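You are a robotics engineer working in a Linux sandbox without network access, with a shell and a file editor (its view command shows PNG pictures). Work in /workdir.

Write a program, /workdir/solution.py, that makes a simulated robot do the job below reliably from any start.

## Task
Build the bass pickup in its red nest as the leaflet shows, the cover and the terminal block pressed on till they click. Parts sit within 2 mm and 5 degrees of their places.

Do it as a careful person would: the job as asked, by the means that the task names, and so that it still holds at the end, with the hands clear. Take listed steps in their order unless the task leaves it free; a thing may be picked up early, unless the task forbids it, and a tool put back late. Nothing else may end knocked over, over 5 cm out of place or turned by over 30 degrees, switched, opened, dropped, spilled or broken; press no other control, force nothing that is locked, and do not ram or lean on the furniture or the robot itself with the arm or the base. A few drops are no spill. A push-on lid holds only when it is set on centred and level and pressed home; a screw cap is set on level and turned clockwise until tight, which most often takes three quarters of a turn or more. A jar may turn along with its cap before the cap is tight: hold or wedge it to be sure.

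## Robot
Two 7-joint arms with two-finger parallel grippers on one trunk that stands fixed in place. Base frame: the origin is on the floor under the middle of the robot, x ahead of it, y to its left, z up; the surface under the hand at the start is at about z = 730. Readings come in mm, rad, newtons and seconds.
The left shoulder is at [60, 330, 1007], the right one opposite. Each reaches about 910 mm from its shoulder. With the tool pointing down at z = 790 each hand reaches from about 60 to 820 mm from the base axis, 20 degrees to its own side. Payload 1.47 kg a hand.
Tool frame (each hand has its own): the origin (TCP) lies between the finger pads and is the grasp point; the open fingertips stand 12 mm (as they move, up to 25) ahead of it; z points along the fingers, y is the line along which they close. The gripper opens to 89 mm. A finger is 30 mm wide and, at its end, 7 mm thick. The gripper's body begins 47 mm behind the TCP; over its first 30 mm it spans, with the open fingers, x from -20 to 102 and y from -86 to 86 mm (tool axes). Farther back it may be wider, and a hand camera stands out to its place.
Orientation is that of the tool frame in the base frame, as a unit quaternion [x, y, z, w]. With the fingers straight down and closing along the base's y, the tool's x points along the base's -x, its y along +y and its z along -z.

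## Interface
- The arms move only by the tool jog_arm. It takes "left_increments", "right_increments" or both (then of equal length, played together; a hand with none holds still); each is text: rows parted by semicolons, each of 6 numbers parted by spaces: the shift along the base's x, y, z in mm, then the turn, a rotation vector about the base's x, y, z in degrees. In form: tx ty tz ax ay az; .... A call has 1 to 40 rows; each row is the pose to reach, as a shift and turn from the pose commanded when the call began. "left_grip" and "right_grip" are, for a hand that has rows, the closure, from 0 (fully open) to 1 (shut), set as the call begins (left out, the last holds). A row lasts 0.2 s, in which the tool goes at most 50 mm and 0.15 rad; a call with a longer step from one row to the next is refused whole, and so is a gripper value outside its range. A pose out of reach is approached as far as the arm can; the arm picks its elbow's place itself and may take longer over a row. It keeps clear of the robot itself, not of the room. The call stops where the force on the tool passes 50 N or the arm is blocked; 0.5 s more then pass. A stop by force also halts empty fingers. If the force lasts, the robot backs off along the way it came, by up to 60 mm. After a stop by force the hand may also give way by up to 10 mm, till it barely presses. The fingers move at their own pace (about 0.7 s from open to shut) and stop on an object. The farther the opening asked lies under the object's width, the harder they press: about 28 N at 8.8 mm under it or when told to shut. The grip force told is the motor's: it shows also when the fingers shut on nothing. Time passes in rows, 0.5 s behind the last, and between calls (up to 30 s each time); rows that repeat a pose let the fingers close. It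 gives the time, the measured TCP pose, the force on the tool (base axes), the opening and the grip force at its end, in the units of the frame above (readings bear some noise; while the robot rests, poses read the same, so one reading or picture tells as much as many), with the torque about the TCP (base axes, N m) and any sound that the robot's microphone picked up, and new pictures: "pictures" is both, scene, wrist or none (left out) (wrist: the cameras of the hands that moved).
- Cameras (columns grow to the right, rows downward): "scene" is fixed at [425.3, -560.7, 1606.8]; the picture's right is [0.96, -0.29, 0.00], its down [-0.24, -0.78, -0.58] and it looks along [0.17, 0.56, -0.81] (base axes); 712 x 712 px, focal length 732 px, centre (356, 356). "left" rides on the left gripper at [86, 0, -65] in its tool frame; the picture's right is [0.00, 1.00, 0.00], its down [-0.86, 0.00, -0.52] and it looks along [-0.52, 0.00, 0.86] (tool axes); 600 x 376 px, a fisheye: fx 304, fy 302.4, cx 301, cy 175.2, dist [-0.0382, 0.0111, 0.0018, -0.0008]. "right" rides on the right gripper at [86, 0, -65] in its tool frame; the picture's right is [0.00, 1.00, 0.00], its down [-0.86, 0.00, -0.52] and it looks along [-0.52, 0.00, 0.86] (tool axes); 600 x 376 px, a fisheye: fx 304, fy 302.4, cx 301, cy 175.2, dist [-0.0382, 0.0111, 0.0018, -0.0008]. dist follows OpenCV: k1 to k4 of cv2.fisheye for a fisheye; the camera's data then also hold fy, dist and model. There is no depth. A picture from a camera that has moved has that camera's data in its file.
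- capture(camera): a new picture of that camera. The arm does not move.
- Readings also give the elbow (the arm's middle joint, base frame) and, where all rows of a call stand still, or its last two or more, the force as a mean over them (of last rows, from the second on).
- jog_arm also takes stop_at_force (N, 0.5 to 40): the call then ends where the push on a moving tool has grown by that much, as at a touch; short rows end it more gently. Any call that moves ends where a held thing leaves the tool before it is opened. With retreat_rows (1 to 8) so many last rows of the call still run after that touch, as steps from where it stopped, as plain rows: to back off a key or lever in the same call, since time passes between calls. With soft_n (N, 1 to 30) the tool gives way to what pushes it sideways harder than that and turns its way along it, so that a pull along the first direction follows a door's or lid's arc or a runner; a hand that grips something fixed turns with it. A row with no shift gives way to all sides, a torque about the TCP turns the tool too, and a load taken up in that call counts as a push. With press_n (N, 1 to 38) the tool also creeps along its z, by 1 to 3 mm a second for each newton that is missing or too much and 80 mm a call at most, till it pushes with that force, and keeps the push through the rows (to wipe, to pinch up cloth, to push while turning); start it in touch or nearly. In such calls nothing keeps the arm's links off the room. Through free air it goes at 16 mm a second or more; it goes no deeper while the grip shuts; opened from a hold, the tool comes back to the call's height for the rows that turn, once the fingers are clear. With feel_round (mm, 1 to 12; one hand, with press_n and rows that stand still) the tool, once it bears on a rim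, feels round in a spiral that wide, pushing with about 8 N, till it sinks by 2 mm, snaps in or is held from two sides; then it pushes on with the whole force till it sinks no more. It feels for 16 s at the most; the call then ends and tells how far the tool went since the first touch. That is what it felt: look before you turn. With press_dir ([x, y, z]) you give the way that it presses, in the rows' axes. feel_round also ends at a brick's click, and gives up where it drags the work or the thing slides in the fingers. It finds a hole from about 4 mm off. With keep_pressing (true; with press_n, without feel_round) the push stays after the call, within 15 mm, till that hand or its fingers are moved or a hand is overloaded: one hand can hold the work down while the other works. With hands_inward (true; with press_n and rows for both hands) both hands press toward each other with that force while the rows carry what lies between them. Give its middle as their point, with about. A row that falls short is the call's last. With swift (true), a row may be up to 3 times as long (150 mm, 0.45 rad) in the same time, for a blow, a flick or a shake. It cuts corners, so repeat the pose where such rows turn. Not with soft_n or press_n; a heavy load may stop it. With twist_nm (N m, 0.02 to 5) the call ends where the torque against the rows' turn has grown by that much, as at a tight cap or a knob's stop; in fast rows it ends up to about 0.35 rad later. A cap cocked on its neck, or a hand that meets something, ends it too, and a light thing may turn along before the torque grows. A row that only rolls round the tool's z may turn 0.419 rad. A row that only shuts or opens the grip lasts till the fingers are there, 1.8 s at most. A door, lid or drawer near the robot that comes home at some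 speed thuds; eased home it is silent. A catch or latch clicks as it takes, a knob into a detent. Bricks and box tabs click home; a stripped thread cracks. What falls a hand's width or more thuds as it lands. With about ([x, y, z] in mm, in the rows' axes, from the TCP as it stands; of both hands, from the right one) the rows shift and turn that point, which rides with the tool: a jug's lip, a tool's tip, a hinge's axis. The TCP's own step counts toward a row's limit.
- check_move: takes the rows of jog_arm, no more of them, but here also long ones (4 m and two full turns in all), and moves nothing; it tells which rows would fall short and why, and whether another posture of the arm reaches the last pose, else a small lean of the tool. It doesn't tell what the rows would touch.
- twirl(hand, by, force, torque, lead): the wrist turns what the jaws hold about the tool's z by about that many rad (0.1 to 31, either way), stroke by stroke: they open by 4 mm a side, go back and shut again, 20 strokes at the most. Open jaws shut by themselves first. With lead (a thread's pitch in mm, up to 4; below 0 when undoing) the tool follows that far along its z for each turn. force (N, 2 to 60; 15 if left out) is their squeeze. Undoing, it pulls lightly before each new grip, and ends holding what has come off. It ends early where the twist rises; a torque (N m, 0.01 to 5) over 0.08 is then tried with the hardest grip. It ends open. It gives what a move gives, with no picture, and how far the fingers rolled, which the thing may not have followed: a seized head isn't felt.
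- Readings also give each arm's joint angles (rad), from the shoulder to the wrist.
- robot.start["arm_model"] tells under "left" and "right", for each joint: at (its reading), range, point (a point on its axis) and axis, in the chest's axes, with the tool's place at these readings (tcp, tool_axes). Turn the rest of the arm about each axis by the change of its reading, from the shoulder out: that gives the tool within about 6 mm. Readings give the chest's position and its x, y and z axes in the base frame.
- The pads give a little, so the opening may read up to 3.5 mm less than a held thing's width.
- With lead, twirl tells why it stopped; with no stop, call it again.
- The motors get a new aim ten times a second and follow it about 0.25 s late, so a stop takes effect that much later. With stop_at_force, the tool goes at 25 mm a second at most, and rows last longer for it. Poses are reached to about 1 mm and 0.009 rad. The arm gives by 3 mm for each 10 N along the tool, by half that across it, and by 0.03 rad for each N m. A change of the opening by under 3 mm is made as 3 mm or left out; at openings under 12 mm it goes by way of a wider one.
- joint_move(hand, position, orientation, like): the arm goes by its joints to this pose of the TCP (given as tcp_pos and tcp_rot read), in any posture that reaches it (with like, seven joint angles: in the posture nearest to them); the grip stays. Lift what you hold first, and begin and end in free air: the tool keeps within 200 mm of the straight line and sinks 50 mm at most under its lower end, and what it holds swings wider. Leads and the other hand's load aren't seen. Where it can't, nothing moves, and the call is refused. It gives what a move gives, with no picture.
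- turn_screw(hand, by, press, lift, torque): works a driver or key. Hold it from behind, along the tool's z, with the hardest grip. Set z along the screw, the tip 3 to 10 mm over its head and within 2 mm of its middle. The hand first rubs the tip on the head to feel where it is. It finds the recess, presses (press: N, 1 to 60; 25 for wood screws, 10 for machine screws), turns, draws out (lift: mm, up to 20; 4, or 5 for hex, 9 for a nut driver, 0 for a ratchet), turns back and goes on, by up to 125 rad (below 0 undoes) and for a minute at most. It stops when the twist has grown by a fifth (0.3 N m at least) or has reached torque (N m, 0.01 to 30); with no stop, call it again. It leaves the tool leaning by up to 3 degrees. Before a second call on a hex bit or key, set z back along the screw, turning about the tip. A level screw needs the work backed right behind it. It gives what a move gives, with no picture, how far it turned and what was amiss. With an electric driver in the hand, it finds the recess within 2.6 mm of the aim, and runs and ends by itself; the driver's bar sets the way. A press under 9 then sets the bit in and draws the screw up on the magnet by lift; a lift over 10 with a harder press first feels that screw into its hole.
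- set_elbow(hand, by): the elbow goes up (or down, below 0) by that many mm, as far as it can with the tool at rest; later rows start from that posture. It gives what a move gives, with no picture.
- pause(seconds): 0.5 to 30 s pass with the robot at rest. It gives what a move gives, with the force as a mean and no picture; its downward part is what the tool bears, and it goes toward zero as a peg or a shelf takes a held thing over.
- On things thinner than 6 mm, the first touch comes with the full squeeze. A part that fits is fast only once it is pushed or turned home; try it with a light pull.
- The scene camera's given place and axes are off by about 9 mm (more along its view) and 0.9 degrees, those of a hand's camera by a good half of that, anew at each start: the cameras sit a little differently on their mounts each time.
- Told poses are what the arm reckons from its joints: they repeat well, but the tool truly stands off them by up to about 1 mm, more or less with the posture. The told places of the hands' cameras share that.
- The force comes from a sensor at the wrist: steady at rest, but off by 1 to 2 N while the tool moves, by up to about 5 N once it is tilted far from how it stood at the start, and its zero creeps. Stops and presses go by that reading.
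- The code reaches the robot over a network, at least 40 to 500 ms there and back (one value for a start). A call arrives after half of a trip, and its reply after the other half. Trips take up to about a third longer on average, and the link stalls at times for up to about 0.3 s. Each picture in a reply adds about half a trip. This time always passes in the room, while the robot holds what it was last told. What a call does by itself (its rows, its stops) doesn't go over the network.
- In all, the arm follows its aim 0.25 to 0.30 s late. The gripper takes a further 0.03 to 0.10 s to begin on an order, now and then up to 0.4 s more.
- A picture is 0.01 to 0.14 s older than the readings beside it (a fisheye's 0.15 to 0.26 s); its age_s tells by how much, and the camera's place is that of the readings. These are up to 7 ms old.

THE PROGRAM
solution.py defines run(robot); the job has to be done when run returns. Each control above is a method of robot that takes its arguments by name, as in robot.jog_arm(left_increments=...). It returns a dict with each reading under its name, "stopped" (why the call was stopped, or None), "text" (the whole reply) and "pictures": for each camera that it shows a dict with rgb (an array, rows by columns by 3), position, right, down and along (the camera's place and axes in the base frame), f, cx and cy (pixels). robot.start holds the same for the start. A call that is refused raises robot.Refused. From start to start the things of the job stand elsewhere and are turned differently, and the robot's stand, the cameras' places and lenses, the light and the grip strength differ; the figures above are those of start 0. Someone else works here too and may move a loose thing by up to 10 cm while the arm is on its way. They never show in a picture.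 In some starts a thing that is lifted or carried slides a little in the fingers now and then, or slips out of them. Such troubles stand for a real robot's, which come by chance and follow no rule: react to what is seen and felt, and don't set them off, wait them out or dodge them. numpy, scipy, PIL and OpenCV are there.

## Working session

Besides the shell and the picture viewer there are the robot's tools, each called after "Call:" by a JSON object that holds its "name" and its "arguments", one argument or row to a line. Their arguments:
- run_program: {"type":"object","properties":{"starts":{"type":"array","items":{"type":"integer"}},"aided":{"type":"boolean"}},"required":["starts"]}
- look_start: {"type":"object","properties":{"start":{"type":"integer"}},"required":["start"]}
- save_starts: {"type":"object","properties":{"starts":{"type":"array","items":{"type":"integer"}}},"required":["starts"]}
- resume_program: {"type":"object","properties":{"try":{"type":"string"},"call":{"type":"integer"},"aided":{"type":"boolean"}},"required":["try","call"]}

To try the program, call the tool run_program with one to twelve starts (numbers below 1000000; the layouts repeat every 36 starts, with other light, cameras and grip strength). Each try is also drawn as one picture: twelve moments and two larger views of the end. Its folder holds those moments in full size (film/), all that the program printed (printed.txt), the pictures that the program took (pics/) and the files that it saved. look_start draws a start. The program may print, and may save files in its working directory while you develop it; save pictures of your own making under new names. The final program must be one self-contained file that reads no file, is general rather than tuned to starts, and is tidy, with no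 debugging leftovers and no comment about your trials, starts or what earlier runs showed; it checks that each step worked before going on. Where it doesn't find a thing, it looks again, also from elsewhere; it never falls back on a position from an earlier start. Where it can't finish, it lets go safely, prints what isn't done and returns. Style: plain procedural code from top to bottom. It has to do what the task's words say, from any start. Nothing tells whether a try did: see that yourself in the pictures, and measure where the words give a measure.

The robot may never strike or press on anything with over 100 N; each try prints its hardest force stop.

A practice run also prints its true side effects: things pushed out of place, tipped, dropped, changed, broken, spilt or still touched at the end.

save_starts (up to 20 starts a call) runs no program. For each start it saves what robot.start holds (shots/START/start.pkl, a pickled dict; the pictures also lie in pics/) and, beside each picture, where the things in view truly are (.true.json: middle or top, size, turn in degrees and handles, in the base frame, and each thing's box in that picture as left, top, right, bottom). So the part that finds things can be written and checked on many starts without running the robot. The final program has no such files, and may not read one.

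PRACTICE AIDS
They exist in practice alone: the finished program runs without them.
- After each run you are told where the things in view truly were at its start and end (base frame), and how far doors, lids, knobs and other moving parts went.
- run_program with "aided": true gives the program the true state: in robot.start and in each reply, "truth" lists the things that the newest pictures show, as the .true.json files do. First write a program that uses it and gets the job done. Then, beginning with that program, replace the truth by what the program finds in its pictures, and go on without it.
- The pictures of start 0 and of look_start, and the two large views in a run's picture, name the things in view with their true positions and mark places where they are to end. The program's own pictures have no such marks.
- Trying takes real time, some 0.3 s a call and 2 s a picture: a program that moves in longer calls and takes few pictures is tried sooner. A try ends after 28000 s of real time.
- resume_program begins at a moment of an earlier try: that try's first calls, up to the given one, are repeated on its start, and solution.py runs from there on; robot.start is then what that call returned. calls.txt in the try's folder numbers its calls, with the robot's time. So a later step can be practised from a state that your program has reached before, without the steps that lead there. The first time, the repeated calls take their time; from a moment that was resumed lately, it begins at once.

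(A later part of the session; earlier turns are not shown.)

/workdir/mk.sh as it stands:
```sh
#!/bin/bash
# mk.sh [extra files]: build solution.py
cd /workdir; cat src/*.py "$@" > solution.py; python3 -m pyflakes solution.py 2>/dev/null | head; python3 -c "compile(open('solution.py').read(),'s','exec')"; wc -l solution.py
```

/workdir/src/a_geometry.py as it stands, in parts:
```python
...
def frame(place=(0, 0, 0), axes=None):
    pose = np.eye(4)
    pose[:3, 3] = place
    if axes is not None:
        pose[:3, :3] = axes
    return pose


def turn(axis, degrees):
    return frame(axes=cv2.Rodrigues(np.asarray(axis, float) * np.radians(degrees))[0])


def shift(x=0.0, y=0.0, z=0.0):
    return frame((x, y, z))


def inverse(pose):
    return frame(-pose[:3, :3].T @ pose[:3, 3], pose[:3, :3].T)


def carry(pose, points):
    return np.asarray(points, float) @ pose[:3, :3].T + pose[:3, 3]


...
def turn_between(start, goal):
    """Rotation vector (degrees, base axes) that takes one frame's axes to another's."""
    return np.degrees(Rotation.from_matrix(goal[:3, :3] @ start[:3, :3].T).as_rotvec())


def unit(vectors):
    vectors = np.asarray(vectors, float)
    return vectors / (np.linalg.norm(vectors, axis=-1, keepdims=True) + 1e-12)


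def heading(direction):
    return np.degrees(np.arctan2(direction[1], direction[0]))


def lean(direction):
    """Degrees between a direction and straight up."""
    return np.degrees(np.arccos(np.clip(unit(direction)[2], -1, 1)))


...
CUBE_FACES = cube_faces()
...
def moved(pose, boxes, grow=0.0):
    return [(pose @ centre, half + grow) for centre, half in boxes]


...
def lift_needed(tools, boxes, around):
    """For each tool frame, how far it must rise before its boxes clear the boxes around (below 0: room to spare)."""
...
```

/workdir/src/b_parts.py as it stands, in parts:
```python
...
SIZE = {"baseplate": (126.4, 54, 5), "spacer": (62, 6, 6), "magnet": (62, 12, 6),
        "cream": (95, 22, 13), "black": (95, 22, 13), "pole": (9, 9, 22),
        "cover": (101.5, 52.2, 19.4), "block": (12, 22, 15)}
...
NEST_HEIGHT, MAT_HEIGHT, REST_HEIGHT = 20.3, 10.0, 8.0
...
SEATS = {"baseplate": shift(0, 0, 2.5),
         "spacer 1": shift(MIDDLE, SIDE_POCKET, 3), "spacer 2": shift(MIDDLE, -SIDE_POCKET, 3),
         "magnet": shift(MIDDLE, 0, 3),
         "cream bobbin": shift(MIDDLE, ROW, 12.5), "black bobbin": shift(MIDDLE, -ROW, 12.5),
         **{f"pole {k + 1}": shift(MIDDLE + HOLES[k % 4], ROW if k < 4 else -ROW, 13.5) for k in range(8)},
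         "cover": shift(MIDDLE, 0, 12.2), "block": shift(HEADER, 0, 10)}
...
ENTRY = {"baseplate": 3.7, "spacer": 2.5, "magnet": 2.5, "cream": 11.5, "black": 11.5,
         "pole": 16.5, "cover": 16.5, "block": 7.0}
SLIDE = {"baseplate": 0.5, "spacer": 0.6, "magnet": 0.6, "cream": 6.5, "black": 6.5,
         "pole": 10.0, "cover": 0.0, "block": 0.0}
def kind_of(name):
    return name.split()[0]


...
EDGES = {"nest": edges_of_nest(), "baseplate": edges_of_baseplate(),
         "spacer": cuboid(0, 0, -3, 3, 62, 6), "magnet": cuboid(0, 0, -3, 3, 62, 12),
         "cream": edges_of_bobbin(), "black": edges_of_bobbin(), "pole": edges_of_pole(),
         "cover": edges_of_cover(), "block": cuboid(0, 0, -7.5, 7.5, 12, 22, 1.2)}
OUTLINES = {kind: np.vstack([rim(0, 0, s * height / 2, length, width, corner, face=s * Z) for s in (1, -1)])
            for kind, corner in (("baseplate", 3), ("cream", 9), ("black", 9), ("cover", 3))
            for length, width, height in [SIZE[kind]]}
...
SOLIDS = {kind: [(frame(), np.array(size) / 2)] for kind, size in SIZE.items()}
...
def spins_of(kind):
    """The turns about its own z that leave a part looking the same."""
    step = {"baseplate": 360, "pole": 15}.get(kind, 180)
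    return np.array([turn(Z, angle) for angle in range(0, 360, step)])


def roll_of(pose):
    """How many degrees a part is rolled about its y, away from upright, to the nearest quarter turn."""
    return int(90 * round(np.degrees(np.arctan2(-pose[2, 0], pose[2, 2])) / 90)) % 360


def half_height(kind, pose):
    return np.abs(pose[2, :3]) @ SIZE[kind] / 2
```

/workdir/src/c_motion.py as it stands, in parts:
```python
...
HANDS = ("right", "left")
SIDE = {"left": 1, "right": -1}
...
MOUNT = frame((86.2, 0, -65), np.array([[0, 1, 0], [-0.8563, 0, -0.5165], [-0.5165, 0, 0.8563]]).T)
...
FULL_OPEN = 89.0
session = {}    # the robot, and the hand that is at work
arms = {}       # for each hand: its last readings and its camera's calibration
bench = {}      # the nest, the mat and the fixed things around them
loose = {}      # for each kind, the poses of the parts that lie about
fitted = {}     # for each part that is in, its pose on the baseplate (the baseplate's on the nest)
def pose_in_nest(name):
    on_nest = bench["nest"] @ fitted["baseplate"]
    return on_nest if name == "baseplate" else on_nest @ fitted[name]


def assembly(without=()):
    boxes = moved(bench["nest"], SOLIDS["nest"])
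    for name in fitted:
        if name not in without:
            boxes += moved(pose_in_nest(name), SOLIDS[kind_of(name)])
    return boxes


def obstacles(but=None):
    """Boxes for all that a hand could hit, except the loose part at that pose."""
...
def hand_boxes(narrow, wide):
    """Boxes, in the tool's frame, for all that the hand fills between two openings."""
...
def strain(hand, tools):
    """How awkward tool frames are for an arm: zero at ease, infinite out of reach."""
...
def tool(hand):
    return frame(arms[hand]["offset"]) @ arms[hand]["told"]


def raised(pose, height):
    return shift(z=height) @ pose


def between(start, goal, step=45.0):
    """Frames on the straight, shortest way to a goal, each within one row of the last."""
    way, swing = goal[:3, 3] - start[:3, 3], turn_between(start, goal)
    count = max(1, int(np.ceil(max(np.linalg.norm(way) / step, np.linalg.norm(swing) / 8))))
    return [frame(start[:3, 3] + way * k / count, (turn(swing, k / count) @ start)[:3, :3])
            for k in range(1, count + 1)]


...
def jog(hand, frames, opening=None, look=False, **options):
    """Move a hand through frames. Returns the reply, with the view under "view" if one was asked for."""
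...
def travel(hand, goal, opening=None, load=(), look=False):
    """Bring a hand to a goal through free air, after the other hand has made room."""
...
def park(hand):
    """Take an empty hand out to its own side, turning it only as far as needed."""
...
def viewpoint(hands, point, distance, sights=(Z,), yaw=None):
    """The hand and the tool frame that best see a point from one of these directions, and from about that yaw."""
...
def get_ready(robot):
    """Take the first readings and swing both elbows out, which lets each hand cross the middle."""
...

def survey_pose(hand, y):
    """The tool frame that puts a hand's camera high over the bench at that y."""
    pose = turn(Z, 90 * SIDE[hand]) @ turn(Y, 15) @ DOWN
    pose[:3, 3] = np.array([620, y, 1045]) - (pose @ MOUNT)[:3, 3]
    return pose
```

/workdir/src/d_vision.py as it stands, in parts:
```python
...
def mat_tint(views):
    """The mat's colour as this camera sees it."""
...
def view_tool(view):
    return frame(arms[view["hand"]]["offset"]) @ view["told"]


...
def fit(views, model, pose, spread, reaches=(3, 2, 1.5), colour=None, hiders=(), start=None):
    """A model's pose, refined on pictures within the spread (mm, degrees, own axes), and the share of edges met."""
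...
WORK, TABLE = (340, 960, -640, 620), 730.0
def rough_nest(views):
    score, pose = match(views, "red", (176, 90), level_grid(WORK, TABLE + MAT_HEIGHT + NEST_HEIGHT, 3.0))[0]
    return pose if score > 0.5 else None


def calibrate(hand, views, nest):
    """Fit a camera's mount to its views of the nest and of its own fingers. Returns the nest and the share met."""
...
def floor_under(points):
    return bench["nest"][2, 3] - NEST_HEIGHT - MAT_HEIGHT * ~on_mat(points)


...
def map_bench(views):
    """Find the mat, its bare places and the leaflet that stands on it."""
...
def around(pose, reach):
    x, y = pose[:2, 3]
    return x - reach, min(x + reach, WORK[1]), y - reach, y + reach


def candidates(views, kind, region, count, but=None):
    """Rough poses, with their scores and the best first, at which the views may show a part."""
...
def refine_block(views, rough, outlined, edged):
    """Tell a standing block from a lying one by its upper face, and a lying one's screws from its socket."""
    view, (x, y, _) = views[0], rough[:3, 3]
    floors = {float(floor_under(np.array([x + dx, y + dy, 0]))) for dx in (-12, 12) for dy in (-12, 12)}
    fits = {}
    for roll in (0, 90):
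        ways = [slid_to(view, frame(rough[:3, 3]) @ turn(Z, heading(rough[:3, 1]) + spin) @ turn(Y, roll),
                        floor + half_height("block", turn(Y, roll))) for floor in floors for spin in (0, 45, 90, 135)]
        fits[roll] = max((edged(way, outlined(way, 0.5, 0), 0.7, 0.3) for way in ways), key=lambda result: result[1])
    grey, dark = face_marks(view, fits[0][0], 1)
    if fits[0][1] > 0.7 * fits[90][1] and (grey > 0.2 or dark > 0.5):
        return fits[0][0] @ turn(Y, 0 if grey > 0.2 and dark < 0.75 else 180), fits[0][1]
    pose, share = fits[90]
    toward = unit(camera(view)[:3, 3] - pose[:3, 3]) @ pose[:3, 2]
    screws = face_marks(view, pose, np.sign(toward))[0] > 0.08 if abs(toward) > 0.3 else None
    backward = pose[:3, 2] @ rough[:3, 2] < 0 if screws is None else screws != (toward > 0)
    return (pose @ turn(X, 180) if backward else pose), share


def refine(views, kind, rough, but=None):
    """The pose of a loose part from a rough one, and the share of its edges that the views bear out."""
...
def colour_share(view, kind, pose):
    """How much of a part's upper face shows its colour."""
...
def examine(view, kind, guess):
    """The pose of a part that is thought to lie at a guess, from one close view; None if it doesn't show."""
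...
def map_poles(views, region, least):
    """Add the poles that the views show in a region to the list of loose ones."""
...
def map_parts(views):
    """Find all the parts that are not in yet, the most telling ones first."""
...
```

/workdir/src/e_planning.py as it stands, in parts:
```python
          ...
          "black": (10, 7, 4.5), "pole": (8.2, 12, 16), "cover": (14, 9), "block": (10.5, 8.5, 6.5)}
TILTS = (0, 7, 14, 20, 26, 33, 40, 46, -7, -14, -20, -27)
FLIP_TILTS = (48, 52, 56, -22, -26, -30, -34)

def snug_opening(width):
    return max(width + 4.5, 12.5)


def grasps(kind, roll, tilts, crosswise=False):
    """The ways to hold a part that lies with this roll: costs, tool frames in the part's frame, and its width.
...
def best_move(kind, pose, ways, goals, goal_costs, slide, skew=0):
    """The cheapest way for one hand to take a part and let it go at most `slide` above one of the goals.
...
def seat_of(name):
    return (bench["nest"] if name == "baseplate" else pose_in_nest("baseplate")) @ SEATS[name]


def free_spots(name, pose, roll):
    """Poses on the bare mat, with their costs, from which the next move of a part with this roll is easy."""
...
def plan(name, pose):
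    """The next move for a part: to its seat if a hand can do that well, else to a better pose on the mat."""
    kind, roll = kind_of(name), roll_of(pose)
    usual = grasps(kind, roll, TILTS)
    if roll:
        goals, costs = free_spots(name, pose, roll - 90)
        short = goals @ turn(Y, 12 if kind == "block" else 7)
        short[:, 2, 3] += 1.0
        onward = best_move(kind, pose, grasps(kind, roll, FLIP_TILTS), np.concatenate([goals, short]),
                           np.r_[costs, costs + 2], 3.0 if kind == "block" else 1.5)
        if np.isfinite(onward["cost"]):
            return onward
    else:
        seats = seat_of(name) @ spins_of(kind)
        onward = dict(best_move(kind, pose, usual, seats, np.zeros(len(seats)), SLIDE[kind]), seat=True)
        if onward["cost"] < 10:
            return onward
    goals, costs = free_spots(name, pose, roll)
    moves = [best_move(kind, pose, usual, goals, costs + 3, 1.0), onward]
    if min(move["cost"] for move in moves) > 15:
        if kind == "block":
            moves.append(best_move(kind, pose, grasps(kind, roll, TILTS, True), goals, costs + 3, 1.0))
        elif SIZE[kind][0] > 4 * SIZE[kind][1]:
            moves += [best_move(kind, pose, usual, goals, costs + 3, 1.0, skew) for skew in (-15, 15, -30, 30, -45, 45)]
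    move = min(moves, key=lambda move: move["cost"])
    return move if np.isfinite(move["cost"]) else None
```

```bash
cd /workdir && python3 - <<'E'
s=open('src/e_planning.py').read()
s=s.replace('''TILTS = (0, 7, 14, 20, 26, 33, 40, 46, -7, -14, -20, -27)
''','''SEAT_TILTS = (0, 7, 14, 20, 26, 33, -7, -14)
TILTS = SEAT_TILTS + (40, 46, -20, -27)
''')
s=s.replace('''        onward = dict(best_move(kind, pose, usual, seats, np.zeros(len(seats)), SLIDE[kind]), seat=True)
''','''        onward = best_move(kind, pose, grasps(kind, 0, SEAT_TILTS), seats, np.zeros(len(seats)), SLIDE[kind])
        onward["seat"] = True
''')
s=s.replace('''    usual = grasps(kind, roll, TILTS)
    if roll:''','''    if roll:''').replace('''    goals, costs = free_spots(name, pose, roll)
    moves =''','''    usual, (goals, costs) = grasps(kind, roll, TILTS), free_spots(name, pose, roll)
    moves =''')
open('src/e_planning.py','w').write(s)
s=open('src/d_vision.py').read()
s=s.replace("if abs(toward) > 0.3 else None","if abs(toward) > 0.42 else None")
s+='''

# ---------------------------------------------------------------- the held part and its seat

def sight_assembly(view, hiders):
    """What a view adds to the known place of the nest and all in it, as a frame to put in front of their poses."""
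    pieces = [EDGES["nest"]]
    for name in fitted:
        if kind_of(name) != "pole":
            pose, model = inverse(bench["nest"]) @ pose_in_nest(name), EDGES[kind_of(name)].copy()
            model[:, :3] = carry(pose, model[:, :3])
            model[:, 3:12] = (model[:, 3:12].reshape(-1, 3) @ pose[:3, :3].T).reshape(-1, 9)
            pieces.append(model)
    nest, share = fit([view], np.vstack(pieces), bench["nest"], [2, 2, 2, 0.4, 0.4, 0.6], (7, 5, 3, 2, 1.5),
                      hiders=hiders + moved(frame(), assembly(), -0.4))
    return nest @ inverse(bench["nest"]), share


def sight_seat(view, name, hiders):
    """A part's seat as a view shows it, measured on the part that guides it."""
    mend, _ = sight_assembly(view, hiders)
    if name == "baseplate":
        return mend @ seat_of(name)
    guide = "baseplate" if kind_of(name) != "pole" else "cream bobbin" if SEATS[name][1, 3] > 0 else "black bobbin"
    pose, _ = fit([view], EDGES[kind_of(guide)], mend @ pose_in_nest(guide), [0.3, 0.3, 0.2, 0.05, 0.05, 0.2], (2, 1.5, 1.5),
                  hiders=hiders + moved(mend, assembly(), -0.4))
    return pose @ (SEATS[name] if guide == "baseplate" else inverse(SEATS[guide]) @ SEATS[name])


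def sight_held(view, kind, held, up=1.0):
    """A held part's pose in the tool's frame, from where it was last known, and how well its edges are met."""
    prior = view_tool(view) @ held
    long = SIZE[kind][0] > 50
    spread = np.array([2, 0.4, up, 0.7 if long else 0.2, 1.5 if long else 0.7, 0 if kind == "pole" else 1.0])
    pose, share = fit([view], EDGES[kind], prior, spread, (6, 4, 3, 2, 1.5, 1.5))
    return inverse(view_tool(view)) @ pose, share


def sight_fitted(view, name):
    """Where a part that has been let go stands, in its seat's frame, and the share of its edges met."""
    kind = kind_of(name)
    seat = sight_seat(view, name, moved(seat_of(name), SOLIDS[kind], 1.0))
    hiders = moved(seat @ inverse(seat_of(name)), assembly(), -0.4)
    model, spread = (OUTLINES["disc"], [0.3, 0.3, 5, 0, 0, 0]) if kind == "pole" else (EDGES[kind], [0.7, 0.7, 4, 1, 3, 1])
    pose, share = max((fit([view], model, seat, spread, (4, 3, 2, 1.5, 1.5), None, hiders, raised(seat, height))
                       for height in np.arange(0, ENTRY[kind] + 1, 2.0)), key=lambda result: result[1])
    return inverse(seat) @ pose, share * min(colour_share(view, kind, pose) / 0.4, 1)
'''
open('src/d_vision.py','w').write(s)
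E
cat > src/f_work.py <<'E'


# ---------------------------------------------------------------- looking about

def look_at(point, distance, sights=(Z,), hands=HANDS, yaw=None):
    """A view of a point, or None if no camera can be brought to it."""
    hand, pose = viewpoint(hands, np.asarray(point, float), distance, sights, yaw)
    return travel(hand, pose, FULL_OPEN, look=True)["view"] if hand else None


def survey_bench():
    """Look over the whole bench, calibrate both hand cameras on the nest, and find the parts."""
    views = []
    for x, height in ((620, 1045), (560, 1090)):
        views += [travel(hand, survey_pose(hand, x, y, height), FULL_OPEN, look=True)["view"]
                  for hand, ys in (("left", (270, 130, -10)), ("right", (-290, -140, 10))) for y in ys]
        for hand in HANDS:
            arms[hand]["tint"] = mat_tint([view for view in views if view["hand"] == hand])
        rough = rough_nest(views)
        if rough is not None:
            break
    else:
        return False
    bench["nest"] = rough
    map_bench(views)
    nests = {}
    for hand in HANDS:
        views += filter(None, [look_at(rough[:3, 3], 200, hands=[hand], yaw=yaw) for yaw in (160 * SIDE[hand], 0)])
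        nests[hand] = calibrate(hand, [view for view in views if view["hand"] == hand], rough)
    bench["nest"] = frame(np.mean([nest[:3, 3] for nest, _ in nests.values()], 0),
                          max(nests.values(), key=lambda result: result[1])[0][:3, :3])
    for hand in HANDS:
        arms[hand]["offset"] = bench["nest"][:3, 3] - nests[hand][0][:3, 3]
    map_bench(views)
    map_parts(views)
    return True


def search_bench():
    """Find the loose parts anew, from lower down and from other places than at first."""
    places = [(x, y * side, TABLE) for side in (1, -1) for x, y in ((520, 0), (520, 200), (560, 400), (780, 330), (740, 110))]
    map_parts([view for view in (look_at(place, 250) for place in places) if view])


def search_near(kind, place):
    """Look for a part that has gone missing near a place. Returns whether it was found."""
    view = look_at((*place[:2], TABLE + MAT_HEIGHT), 240)
    for score, pose in candidates([view], kind, around(frame(place), 170), 8 if kind == "pole" else 2) if view else ():
        if score > 0.4 and all(np.linalg.norm((pose - other)[:2, 3]) > 13 for other in loose[kind]):
            loose[kind].insert(0, refine([view], kind, pose)[0])
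            return True
    return False


def forget(kind, pose):
    loose[kind] = [other for other in loose[kind] if other is not pose]


def update(view, kind, pose):
    """Bring a loose part up to date with a view. Returns its new pose, or None if it had to be sought."""
    seen = examine(view, kind, pose) if view else None
    forget(kind, pose)
    if seen is None:
        search_near(kind, pose[:3, 3])
    else:
        loose[kind].insert(0, seen)
        map_poles([view], around(seen, 90), 0.72)
    return seen


def lookout(move):
    """A pose short of a grasp from which the hand's camera sees the part, or None."""
    tilt = np.degrees(np.arcsin(move["take"][2, 0]))
    for part in (1, 0.5, 0):
        pose = move["take"] @ shift(z=20) @ turn(Y, part * (np.clip(tilt, 0, 35) - tilt)) @ shift(z=-65)
        if strain(move["hand"], pose) < np.inf and lift_needed(pose[None], hand_boxes(12, look_opening(move)), obstacles())[0] < -5:
            return pose
    return None


def look_opening(move):
    return min(move["opening"] + 35, FULL_OPEN)


def reach_for(name):
    """Bring a hand over a loose part. Returns its pose and a move that a fresh look bears out, or None."""
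    kind = kind_of(name)
    for _ in range(6):
        if not loose[kind]:
            return None
        planned = ((pose, plan(name, pose)) for pose in loose[kind])
        pose, move = next((pair for pair in planned if pair[1]), (loose[kind][0], None))
        if kind == "block" and roll_of(pose) % 180:
            pose = update(look_at(pose[:3, 3], 135, [Z + s * 0.85 * pose[:3, 2] for s in (1, -1)]), kind, pose)
            if pose is None:
                continue
            move = plan(name, pose)
        stand = lookout(move) if move else None
        view = (look_at(pose[:3, 3], 165) if stand is None
                else travel(move["hand"], stand, look_opening(move), look=True)["view"])
        seen = update(view, kind, pose)
        if seen is not None and np.linalg.norm((seen - pose)[:3, 3]) < 4:
            move = plan(name, seen)
            if move and (stand is None or move["hand"] == view["hand"]):
                return seen, move
    return None


# ---------------------------------------------------------------- handling

def lower(hand, goal, force, slow=4.0):
    """Go down to a goal, slowly at the end, and stop at a touch."""
    start = tool(hand)
    near = raised(goal, slow)
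    frames = between(start, near, 5) + between(near, goal, 1.2) if start[2, 3] > near[2, 3] + 1 else between(start, goal, 1.2)
    return jog(hand, frames + [goal], stop_at_force=force)


def rise(hand, height, opening=None, look=False):
    """Go straight up, gently at first."""
    start = tool(hand)
    steps = [step for step in (1.5, 4, 9, 18, 32) if step < height] + [height]
    return jog(hand, [raised(start, step) for step in steps], opening, look)


def set_opening(hand, opening):
    return jog(hand, [tool(hand)], opening)


def is_held(move):
    return -4.5 < arms[move["hand"]]["width"] - move["width"] < 3


def take(kind, pose, move):
    """Grasp a part and lift it. Returns its pose in the tool's frame, or None if it isn't held."""
    hand, goal = move["hand"], move["take"]
    travel(hand, raised(goal, 22), move["opening"])
    set_opening(hand, move["opening"])
    if lower(hand, goal, 4)["stopped"]:
        rise(hand, 0.6)
    if np.linalg.norm((tool(hand) - goal)[:3, 3]) < 2.5:
        held = inverse(tool(hand)) @ goal @ inverse(move["grasp"])
        held[1, 3] = 0
        set_opening(hand, 0)
        if is_held(move):
            forget(kind, pose)
            rise(hand, 32)
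            return held
        set_opening(hand, move["opening"])
    session["failed"].append(goal)
    rise(hand, 32)
    return None


def bring(kind, move, held, goal, height):
    """Carry a held part to that height over a goal. Returns a view there, or None if the part was lost."""
    reply = travel(move["hand"], raised(goal @ inverse(held), height), load=moved(held, SOLIDS[kind]), look=True)
    return reply["view"] if is_held(move) and not reply["stopped"] else None


def let_go(move, opening):
    set_opening(move["hand"], opening)
    rise(move["hand"], 20)


def set_down(kind, move, held):
    """Stand a held part on the mat for another grasp. Returns whether it got there."""
    hand, goal = move["hand"], move["goal"]
    view = bring(kind, move, held, goal, 22)
    if view is None:
        return False
    held, _ = sight_held(view, kind, held)
    jog(hand, between(tool(hand), raised(goal @ inverse(held), 12), 10))
    lower(hand, raised(goal @ inverse(held), -4), 2.5, 8)
    pose, roll = tool(hand) @ held, roll_of(goal)
    let_go(move, move["width"] + 12)
    rise(hand, 25)
    level = floor_under(pose[:3, 3]) + half_height(kind, turn(Y, roll))
    loose[kind].insert(0, shift(*pose[:2, 3], level) @ turn(Z, heading(pose[:3, 1]) - 90) @ turn(Y, roll))
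    return True


def line_up(name, move, held, view, up):
    """Bring a held part exactly over its seat, just clear of what guides it.

    Returns the tool frame that would seat it and the part's pose in the tool's frame, or None if it was lost."""
    kind, hand = kind_of(name), move["hand"]
    for look in range(5):
        held, _ = sight_held(view, kind, held, up)
        part = view_tool(view) @ held
        seats = sight_seat(view, name, moved(part, SOLIDS[kind], 0.7)) @ spins_of(kind)
        seat = max(seats, key=lambda pose: np.sum(pose[:3, :3] * part[:3, :3]))
        corners = CUBE_FACES[5, ::8] * SIZE[kind] / 2
        error = np.linalg.norm((carry(part, corners) - carry(seat, corners))[:, :2], axis=1).max()
        goal = seat @ inverse(held)
        if look == 4 or (error < 0.3 and part[2, 3] - seat[2, 3] < ENTRY[kind] + 5):
            return goal, held
        reply = jog(hand, between(tool(hand), raised(goal, ENTRY[kind] + 3), 4), look=True)
        view = reply["view"]
        if reply["stopped"] or not is_held(move):
            return None


def clicked(reply):
    return "click" in reply["text"]


def push(hand, force):
    """Press straight down with a growing force, and ease off again. Returns whether something clicked."""
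    start = tool(hand)
    reply = jog(hand, between(start, raised(start, -16), 0.8), stop_at_force=force)
    return clicked(reply)


def insert(name, move, held):
    """Put a held part in its seat and let it go. Returns whether the part stayed in the hand till then."""
    kind, hand = kind_of(name), move["hand"]
    view, up = bring(kind, move, held, move["goal"], ENTRY[kind] + 10), 1.0
    for attempt, aside in enumerate((0, 0, 0.6, -0.6, 1.2, -1.2)):
        lined = line_up(name, move, held, view, up) if view else None
        if lined is None:
            return False
        goal, held = lined
        goal = frame(aside * unit(goal[:3, 0] * (1, 1, 0))) @ goal
        jog(hand, [raised(goal, tool(hand)[2, 3] - goal[2, 3])] * 2)
        reply = lower(hand, raised(goal, move["drop"] - 1.5), 4, ENTRY[kind] + 5)
        gap = tool(hand)[2, 3] - goal[2, 3]
        if gap < max(move["drop"] + 1, ENTRY[kind] * 0.55):
            break
        view = rise(hand, ENTRY[kind] + 3 - gap, look=True)["view"]
    if kind in ("cover", "block"):
        session["clicked"] = clicked(reply) or push(hand, 32)
    let_go(move, snug_opening(move["width"]))
    return True


def check(name, move):
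    """Look at a part that has been let go, and note it as fitted if it sits in its seat."""
    view = rise(move["hand"], 18, FULL_OPEN, look=True)["view"]
    offset, share = sight_fitted(view, name)
    fitted[name] = SEATS[name] @ shift(*offset[:2, 3]) @ turn(Z, heading(offset[:3, 0]))
    return True


def install(name):
    """Fit one part. Returns whether it is in."""
    kind, searches = kind_of(name), 0
    for _ in range(12):
        found = reach_for(name)
        if found is None:
            searches += 1
            if searches > 2:
                return False
            search_bench()
            continue
        pose, move = found
        held = take(kind, pose, move)
        if held is None:
            continue
        if not (insert(name, move, held) if move["seat"] else set_down(kind, move, held)):
            place = tool(move["hand"])[:3, 3]
            set_opening(move["hand"], snug_opening(move["width"]))
            search_near(kind, place)
        elif move["seat"] and check(name, move):
            return True
    return False


def run(robot):
    get_ready(robot)
    if survey_bench():
        for name in SEATS:
            if not install(name):
                break
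    park(session["hand"])
    missing = [name for name in SEATS if name not in fitted]
    print("Not done: " + ", ".join(missing) if missing else "The pickup is built.")
E
python3 - <<'E'
s=open('/workdir/src/c_motion.py').read()
s=s.replace('''def survey_pose(hand, y):
    """The tool frame that puts a hand's camera high over the bench at that y."""''','''def survey_pose(hand, x, y, z):
    """The tool frame that has a hand's camera look down on the bench from that place."""''').replace("np.array([620, y, 1045])","np.array([x, y, z])")
open('/workdir/src/c_motion.py','w').write(s)
E
cat > dbg.py <<'E'


# ---- development logging
import pickle, copy, time as _time, traceback
np.set_printoptions(precision=2, suppress=True, linewidth=220)
LOG = []; ST = {'t': 0, 'n': 0, 'truth': None, 'call': 0}
def _six(P): return np.r_[P[:3, 3], turn_between(frame(), P)]
def _p(*a): print('%6.1f c%d' % (ST['t'], ST['call']), *a, flush=True)
_note = note
def note(reply):
    V = _note(reply); ST['t'] = reply.get('time_s', 0)
    if reply is not session['robot'].start: ST['call'] += 1
    if reply.get('truth'): ST['truth'] = reply['truth']
    extra = {k: reply[k] for k in reply if any(w in k for w in ('sound', 'heard', 'reach', 'micro'))}
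    if reply.get('stopped') or extra:
        h = session.get('hand'); _p('   !', str(reply.get('stopped'))[:110], str(extra)[:200] if extra else '', 'F', arms[h]['force'] if h else '', 'w', arms[h]['width'] if h else '')
    for v in V.values(): v['id'] = ST['call']; v['truth'] = reply.get('truth'); v['time'] = ST['t']
    ST['reply'] = reply
    return V
def _slim(a):
    if isinstance(a, dict) and 'rgb' in a: return {k: a[k] for k in a if k not in ('rgb', 'light', 'colours')}
    if isinstance(a, (list, tuple)) and a and isinstance(a[0], dict): return [_slim(x) for x in a]
    return a
def _wrap(fn, show=None, keep=False):
    f = globals()[fn]
    def g(*a, **k):
        if keep: state = copy.deepcopy((arms, {k: v for k, v in bench.items() if k != 'bare'}, loose, fitted, [_slim(x) for x in a]))
        r = f(*a, **k)
        if keep: LOG.append({'fn': fn, 'state': state, 'result': r, 't': ST['t']})
        if show:
            s = show(r, *a, **k)
            if s: _p(fn, s)
        return r
    globals()[fn] = g
def _tilt(P): return np.degrees(np.arcsin(P[2, 0]))
_wrap('calibrate', lambda r, h, *a: '%s %s %.2f %s' % (h, _six(r[0]), r[1], _six(inverse(MOUNT) @ arms[h]['mount'])))
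_wrap('map_parts', lambda r, *a: ' '.join('%s:%s' % (k, ','.join(str(p[:3, 3].round().astype(int)) + ('L' if roll_of(p) else '') for p in v)) for k, v in loose.items()), True)
_wrap('examine', lambda r, v, k, g: '%s #%d ' % (k, v['id']) + ('NONE' if r is None else '%s d%s lean %.0f' % (r[:3, 3], (r - g)[:3, 3], lean(r[:3, 2]))), True)
_wrap('take', lambda r, k, p, m: '%s %s tilt %.0f cost %.1f drop %.1f open %.0f seat %s w %.1f %s' % (k, m['hand'], _tilt(m['take']), m['cost'], m['drop'], m['opening'], m['seat'], arms[m['hand']]['width'], 'FAILED' if r is None else ''))
def _sh(r, v, k, held, *a):
    ST['part'] = view_tool(v) @ r[0]
    return '#%d %s %.2f' % (v['id'], _six(inverse(held) @ r[0]), r[1])
_wrap('sight_held', _sh, True)
def _ss(r, v, n, hid):
    s = '   d%s' % _six(inverse(seat_of(n)) @ r)
    if ST.get('part') is not None:
        q = max(r @ spins_of(kind_of(n)), key=lambda p: np.sum(p[:3, :3] * ST['part'][:3, :3])); s += ' err %s' % _six(inverse(q) @ ST['part']); ST['part'] = None
    return s
_wrap('sight_seat', _ss, True)
_wrap('sight_fitted', lambda r, v, n: '%s #%d %s %.2f' % (n, v['id'], _six(r[0]), r[1]), True)
_wrap('lower', lambda r, h, g, *a: 'left %s F %s' % (_six(inverse(g) @ tool(h))[3:] * 0 + (tool(h) - g)[:3, 3], arms[h]['force']))
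_wrap('push', lambda r, h, *a: '%s %s' % (r, ST['reply']['text'][-400:].replace('\n', '|') if 'shown' not in ST and ST.setdefault('shown', 1) else ''))
_wrap('install', lambda r, n: '%s %s ==========' % (n, r))
_wrap('search_near', lambda r, k, p: '%s %s' % (k, r))
_run = run
def run(robot):
    t0 = _time.process_time()
    try: _run(robot)
    except Exception: traceback.print_exc()
    _p('cpu %.0f' % (_time.process_time() - t0))
    pickle.dump(LOG, open('log.pkl', 'wb'))
E
./mk.sh dbg.py
```

```text
1561 solution.py
```

Call:
{"name": "run_program", "arguments": {
  "starts": [110,122],
  "aided": true
}}

```text
start 110: the program ran to its end; ended at 188 s after 56 calls; force stops 0; side effects: none; picture: runs/010_start110/film.png
truly, at the start (base frame, mm): pickup baseplate middle [459.0, -40.0, 747.0], turned 85.0 degrees; bar magnet middle [627.0, 215.0, 751.0], turned -90.0 degrees; maple spacer middle [617.0, 315.0, 751.0], turned -90.0 degrees; maple spacer middle [657.0, 315.0, 751.0], turned -90.0 degrees; black coil bobbin middle [506.0, 213.0, 746.0], turned -71.0 degrees; cream coil bobbin middle [782.0, 344.0, 746.0], turned -176.0 degrees; pole piece middle [741.0, -128.0, 751.0], turned -11.0 degrees; pole piece middle [553.0, -5.0, 751.0], turned -26.0 degrees; pole piece middle [669.0, -112.0, 751.0], turned -110.0 degrees; pole piece middle [749.0, -7.0, 751.0], turned -173.0 degrees; pole piece middle [466.0, 123.0, 735.0], turned 84.0 degrees; pole piece middle [717.0, -145.0, 751.0], turned -43.0 degrees; pole piece middle [706.0, -361.0, 751.0], turned -171.0 degrees; pole piece middle [754.0, -284.0, 751.0], turned 41.0 degrees; pickup cover middle [469.0, -202.0, 748.0], turned -115.0 degrees; terminal block middle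 [529.0, 68.0, 746.0], turned -112.0 degrees
truly, at the end (base frame, mm): pickup baseplate middle [459.0, -40.0, 747.0], turned 85.0 degrees; bar magnet middle [627.0, 215.0, 751.0], turned -90.0 degrees; maple spacer middle [617.0, 315.0, 751.0], turned -90.0 degrees; maple spacer middle [657.0, 315.0, 751.0], turned -90.0 degrees; black coil bobbin middle [506.0, 213.0, 746.0], turned -71.0 degrees; cream coil bobbin middle [782.0, 344.0, 746.0], turned -176.0 degrees; pole piece middle [741.0, -128.0, 751.0], turned -11.0 degrees; pole piece middle [553.0, -5.0, 751.0], turned -26.0 degrees; pole piece middle [669.0, -112.0, 751.0], turned -110.0 degrees; pole piece middle [749.0, -7.0, 751.0], turned -173.0 degrees; pole piece middle [466.0, 123.0, 735.0], turned 84.0 degrees; pole piece middle [717.0, -145.0, 751.0], turned -43.0 degrees; pole piece middle [706.0, -361.0, 751.0], turned -171.0 degrees; pole piece middle [754.0, -284.0, 751.0], turned 41.0 degrees; pickup cover middle [469.0, -202.0, 748.0], turned -115.0 degrees; terminal block middle [529.0, 68.0, 746.0], turned -112.0 degrees
750],[ 668 -110  750],[748  -6 750],[ 740 -127  750],[ 752 -283  750],[ 716 -144  750],[ 704 -360  750],[466 124 734]L
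  62.2 c15 examine baseplate #15 [460.29 -39.93 738.42] d[3.04 0.07 2.09] lean 11
  65.1 c16 examine baseplate #16 [460.03 -39.69 738.35] d[-0.27  0.24 -0.07] lean 11
  67.7 c17 examine baseplate #17 [460.06 -39.79 738.09] d[ 0.03 -0.09 -0.25] lean 11
  70.2 c18 examine baseplate #18 [459.8  -40.1  738.34] d[-0.26 -0.31  0.24] lean 11
  72.8 c19 examine baseplate #19 [460.14 -39.9  738.23] d[ 0.34  0.19 -0.11] lean 11
  75.5 c20 examine baseplate #20 [460.   -39.95 738.42] d[-0.13 -0.04  0.19] lean 11
 105.9 c31 map_parts baseplate:[459 -39 739] block:[528  69 744]L cream:[780 346 746] cover:[ 468 -202  747] magnet:[626 217 750] spacer:[656 317 751],[616 316 751] black:[505 214 746] pole:[552  -4 750],[ 668 -110  750],[ 752 -283  750],[ 704 -360  750],[ 740 -127  750],[ 716 -144  750],[748  -6 750],[466 124 734]L
 115.0 c32 examine baseplate #32 [460.03 -41.02 738.69] d[ 0.8  -1.56 -0.36] lean 10
 117.4 c33 examine baseplate #33 [459.78 -40.76 738.81] d[-0.25  0.26  0.12] lean 12
 119.9 c34 examine baseplate #34 [459.97 -41.04 738.81] d[ 0.19 -0.28 -0.  ] lean 11
 122.6 c35 examine baseplate #35 [460.25 -40.83 738.68] d[ 0.28  0.21 -0.12] lean 11
 125.1 c36 examine baseplate #36 [459.8  -40.96 738.85] d[-0.45 -0.13  0.17] lean 11
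 127.8 c37 examine baseplate #37 [459.96 -40.77 738.61] d[ 0.16  0.19 -0.24] lean 10
 162.2 c49 map_parts baseplate:[460 -39 739] block:[528  68 745]L cream:[782 348 743] cover:[ 469 -201  748] magnet:[626 216 749] spacer:[616 316 751],[656 320 745] black:[505 215 745] pole:[552  -6 750],[ 668 -112  750],[ 706 -361  750],[ 754 -284  750],[748  -7 750],[ 716 -145  750],[466 124 734]L,[ 740 -130  750]
 171.7 c50 examine baseplate #50 [460.48 -40.94 738.96] d[ 0.66 -1.64  0.23] lean 10
 174.0 c51 examine baseplate #51 [460.01 -40.85 738.91] d[-0.47  0.09 -0.05] lean 11
 176.2 c52 examine baseplate #52 [460.16 -40.96 738.7 ] d[ 0.15 -0.11 -0.21] lean 11
 178.5 c53 examine baseplate #53 [460.01 -40.9  738.8 ] d[-0.15  0.07  0.1 ] lean 11
 180.9 c54 examine baseplate #54 [459.96 -40.77 738.92] d[-0.05  0.12  0.11] lean 11
 183.4 c55 examine baseplate #55 [460.14 -40.89 738.79] d[ 0.18 -0.12 -0.12] lean 11
 183.4 c55 install baseplate False ==========
Not done: baseplate, spacer 1, spacer 2, magnet, cream bobbin, black bobbin, pole 1, pole 2, pole 3, pole 4, pole 5, pole 6, pole 7, pole 8, cover, block
 187.5 c56 cpu 44

start 122: the program ran to its end; ended at 853 s after 461 calls; force stops 0; side effects: none; picture: runs/010_start122/film.png
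truly, at the start (base frame, mm): pickup baseplate middle [489.0, 156.0, 750.0], turned -123.0 degrees; bar magnet middle [628.0, 265.0, 751.0], turned -90.0 degrees; maple spacer middle [618.0, 365.0, 751.0], turned -90.0 degrees; maple spacer middle [658.0, 365.0, 751.0], turned -90.0 degrees; black coil bobbin middle [505.0, 284.0, 746.0], turned -4.0 degrees; cream coil bobbin middle [809.0, 403.0, 746.0], turned 6.0 degrees; pole piece middle [721.0, -302.0, 751.0], turned -88.0 degrees; pole piece middle [577.0, 50.0, 751.0], turned 128.0 degrees; pole piece middle [694.0, -300.0, 751.0], turned -40.0 degrees; pole piece middle [519.0, 33.0, 751.0], turned -15.0 degrees; pole piece middle [694.0, 183.0, 751.0], turned -90.0 degrees; pole piece middle [483.0, -20.0, 751.0], turned -144.0 degrees; pole piece middle [572.0, 82.0, 751.0], turned -30.0 degrees; pole piece middle [521.0, -259.0, 751.0], turned -54.0 degrees; pickup cover middle [602.0, -298.0, 750.0], turned -130.0 degrees; terminal block middle [745.0, -80.0, 746.0], turned -33.0 degrees
truly, at the end (base frame, mm): pickup baseplate middle [653.0, 74.0, 772.0], turned -90.0 degrees; maple spacer middle [633.0, 84.0, 768.0], turned -90.0 degrees; black coil bobbin middle [642.0, 83.0, 778.0], turned -90.0 degrees; cream coil bobbin middle [665.0, 83.0, 778.0], turned -90.0 degrees; pole piece middle [642.0, 112.0, 778.0], turned -76.0 degrees; pole piece middle [665.0, 93.0, 778.0], turned 122.0 degrees; pole piece middle [665.0, 55.0, 778.0], turned -32.0 degrees; pole piece middle [641.0, 93.0, 778.0], turned -14.0 degrees; pole piece middle [642.0, 74.0, 778.0], turned 179.0 degrees; pole piece middle [642.0, 55.0, 779.0], turned -147.0 degrees; pole piece middle [665.0, 112.0, 778.0], turned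 -105.0 degrees; pole piece middle [730.0, 68.0, 745.0], turned 84.0 degrees; pickup cover middle [653.0, 84.0, 778.0], turned -89.0 degrees; terminal block middle [653.0, 20.0, 775.0], turned -89.0 degrees
seat    d[ 0.89  0.05  0.14 -0.45  0.37 -0.1 ] err [ 0.1  -0.07 10.81 -0.04 -0.01  0.17]
 816.5 c443    ! stopped in row 7 (right hand): the force on the tool changed by as much as was asked; the commanded pose now l  F [-0.7 -0.6  0.6] w 22.1
 816.5 c443 lower left [ 0.47 -0.39  7.25] F [-0.7 -0.6  0.6]
 818.2 c444 sight_held #444 [-0.15 -0.    0.08 -0.    0.25  0.09] 0.62
 818.2 c444 sight_seat    d[ 1.04 -0.16  0.52 -0.34  0.18 -0.06] err [ 0.62  0.73  9.5  -0.16  0.44  0.2 ]
 819.6 c445 sight_held #445 [ 0.09 -0.   -0.08  0.    0.23 -0.03] 0.59
 819.6 c445 sight_seat    d[ 0.42 -0.02  0.05 -0.51  0.43 -0.1 ] err [ 0.48 -0.04 10.88  0.45  0.17 -0.28]
 821.1 c446 sight_held #446 [ 0.08 -0.   -0.06  0.    0.06 -0.04] 0.58
 821.1 c446 sight_seat    d[ 0.52 -0.18 -0.09 -0.51  0.41 -0.08] err [-0.7  -0.52  9.48 -0.28  0.09  0.15]
 822.6 c447 sight_held #447 [-0.66  0.    0.45 -0.    0.42  0.03] 0.74
 822.6 c447 sight_seat    d[ 0.51 -0.28  0.29 -0.55  0.34 -0.04] err [-0.11 -0.27 10.69  0.22  0.29 -0.33]
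 826.1 c449    ! stopped in row 8 (right hand): the force on the tool changed by as much as was asked; the commanded pose now l  F [-0.3 -0.4  0.5] w 22.1
 826.1 c449 lower left [0.52 0.78 7.59] F [-0.3 -0.4  0.5]
 827.6 c450 sight_held #450 [ 0.11  0.    0.02  0.    0.   -0.01] 0.57
 827.6 c450 sight_seat    d[ 0.97 -0.21 -0.12 -0.33  0.15  0.14] err [-2.02  0.02 10.32 -0.29  0.08 -0.05]
 829.0 c451 sight_held #451 [ 0.08  0.   -0.04 -0.   -0.1   0.08] 0.86
 829.0 c451 sight_seat    d[ 0.98 -0.37 -0.27 -0.26  0.19  0.04] err [ 0.28 -0.11 10.07 -0.37 -0.07  0.14]
 830.5 c452 sight_held #452 [ 0.7  -0.04 -0.51  0.   -0.3  -0.02] 0.69
 830.5 c452 sight_seat    d[ 0.89  0.05 -0.01 -0.36  0.25  0.09] err [ 0.6  -0.42  9.36  0.44 -0.27  0.09]
 832.0 c453 sight_held #453 [-0.1  -0.   -0.04 -0.    0.05  0.06] 0.59
 832.0 c453 sight_seat    d[ 0.34  0.03  0.93 -0.32  0.49  0.42] err [ 0.03  0.17  8.05 -0.04 -0.19 -0.69]
 833.4 c454 sight_held #454 [ 0.09  0.   -0.05 -0.   -0.02  0.15] 0.67
 833.4 c454 sight_seat    d[ 0.9  -0.21  0.08 -0.06  0.17  0.09] err [-0.33  0.29 11.96 -0.29  0.1   0.5 ]
 837.8 c456 lower left [-0.12  0.09  1.38] F [-0.6 -0.8  2. ]
 842.5 c457    ! None {'heard': 'snap'} F [-8.7 -7.6 24.7] w 22.1
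 842.5 c457 push False 
 848.0 c460 sight_seat    d[ 0.99  0.   -0.48 -0.24  0.17  0.05]
 848.0 c460 sight_fitted block #460 [-0.02 -0.19 -0.58 -0.26  3.25  0.37] 0.74
 848.0 c460 install block True ==========
The pickup is built.
 852.5 c461 cpu 35
```

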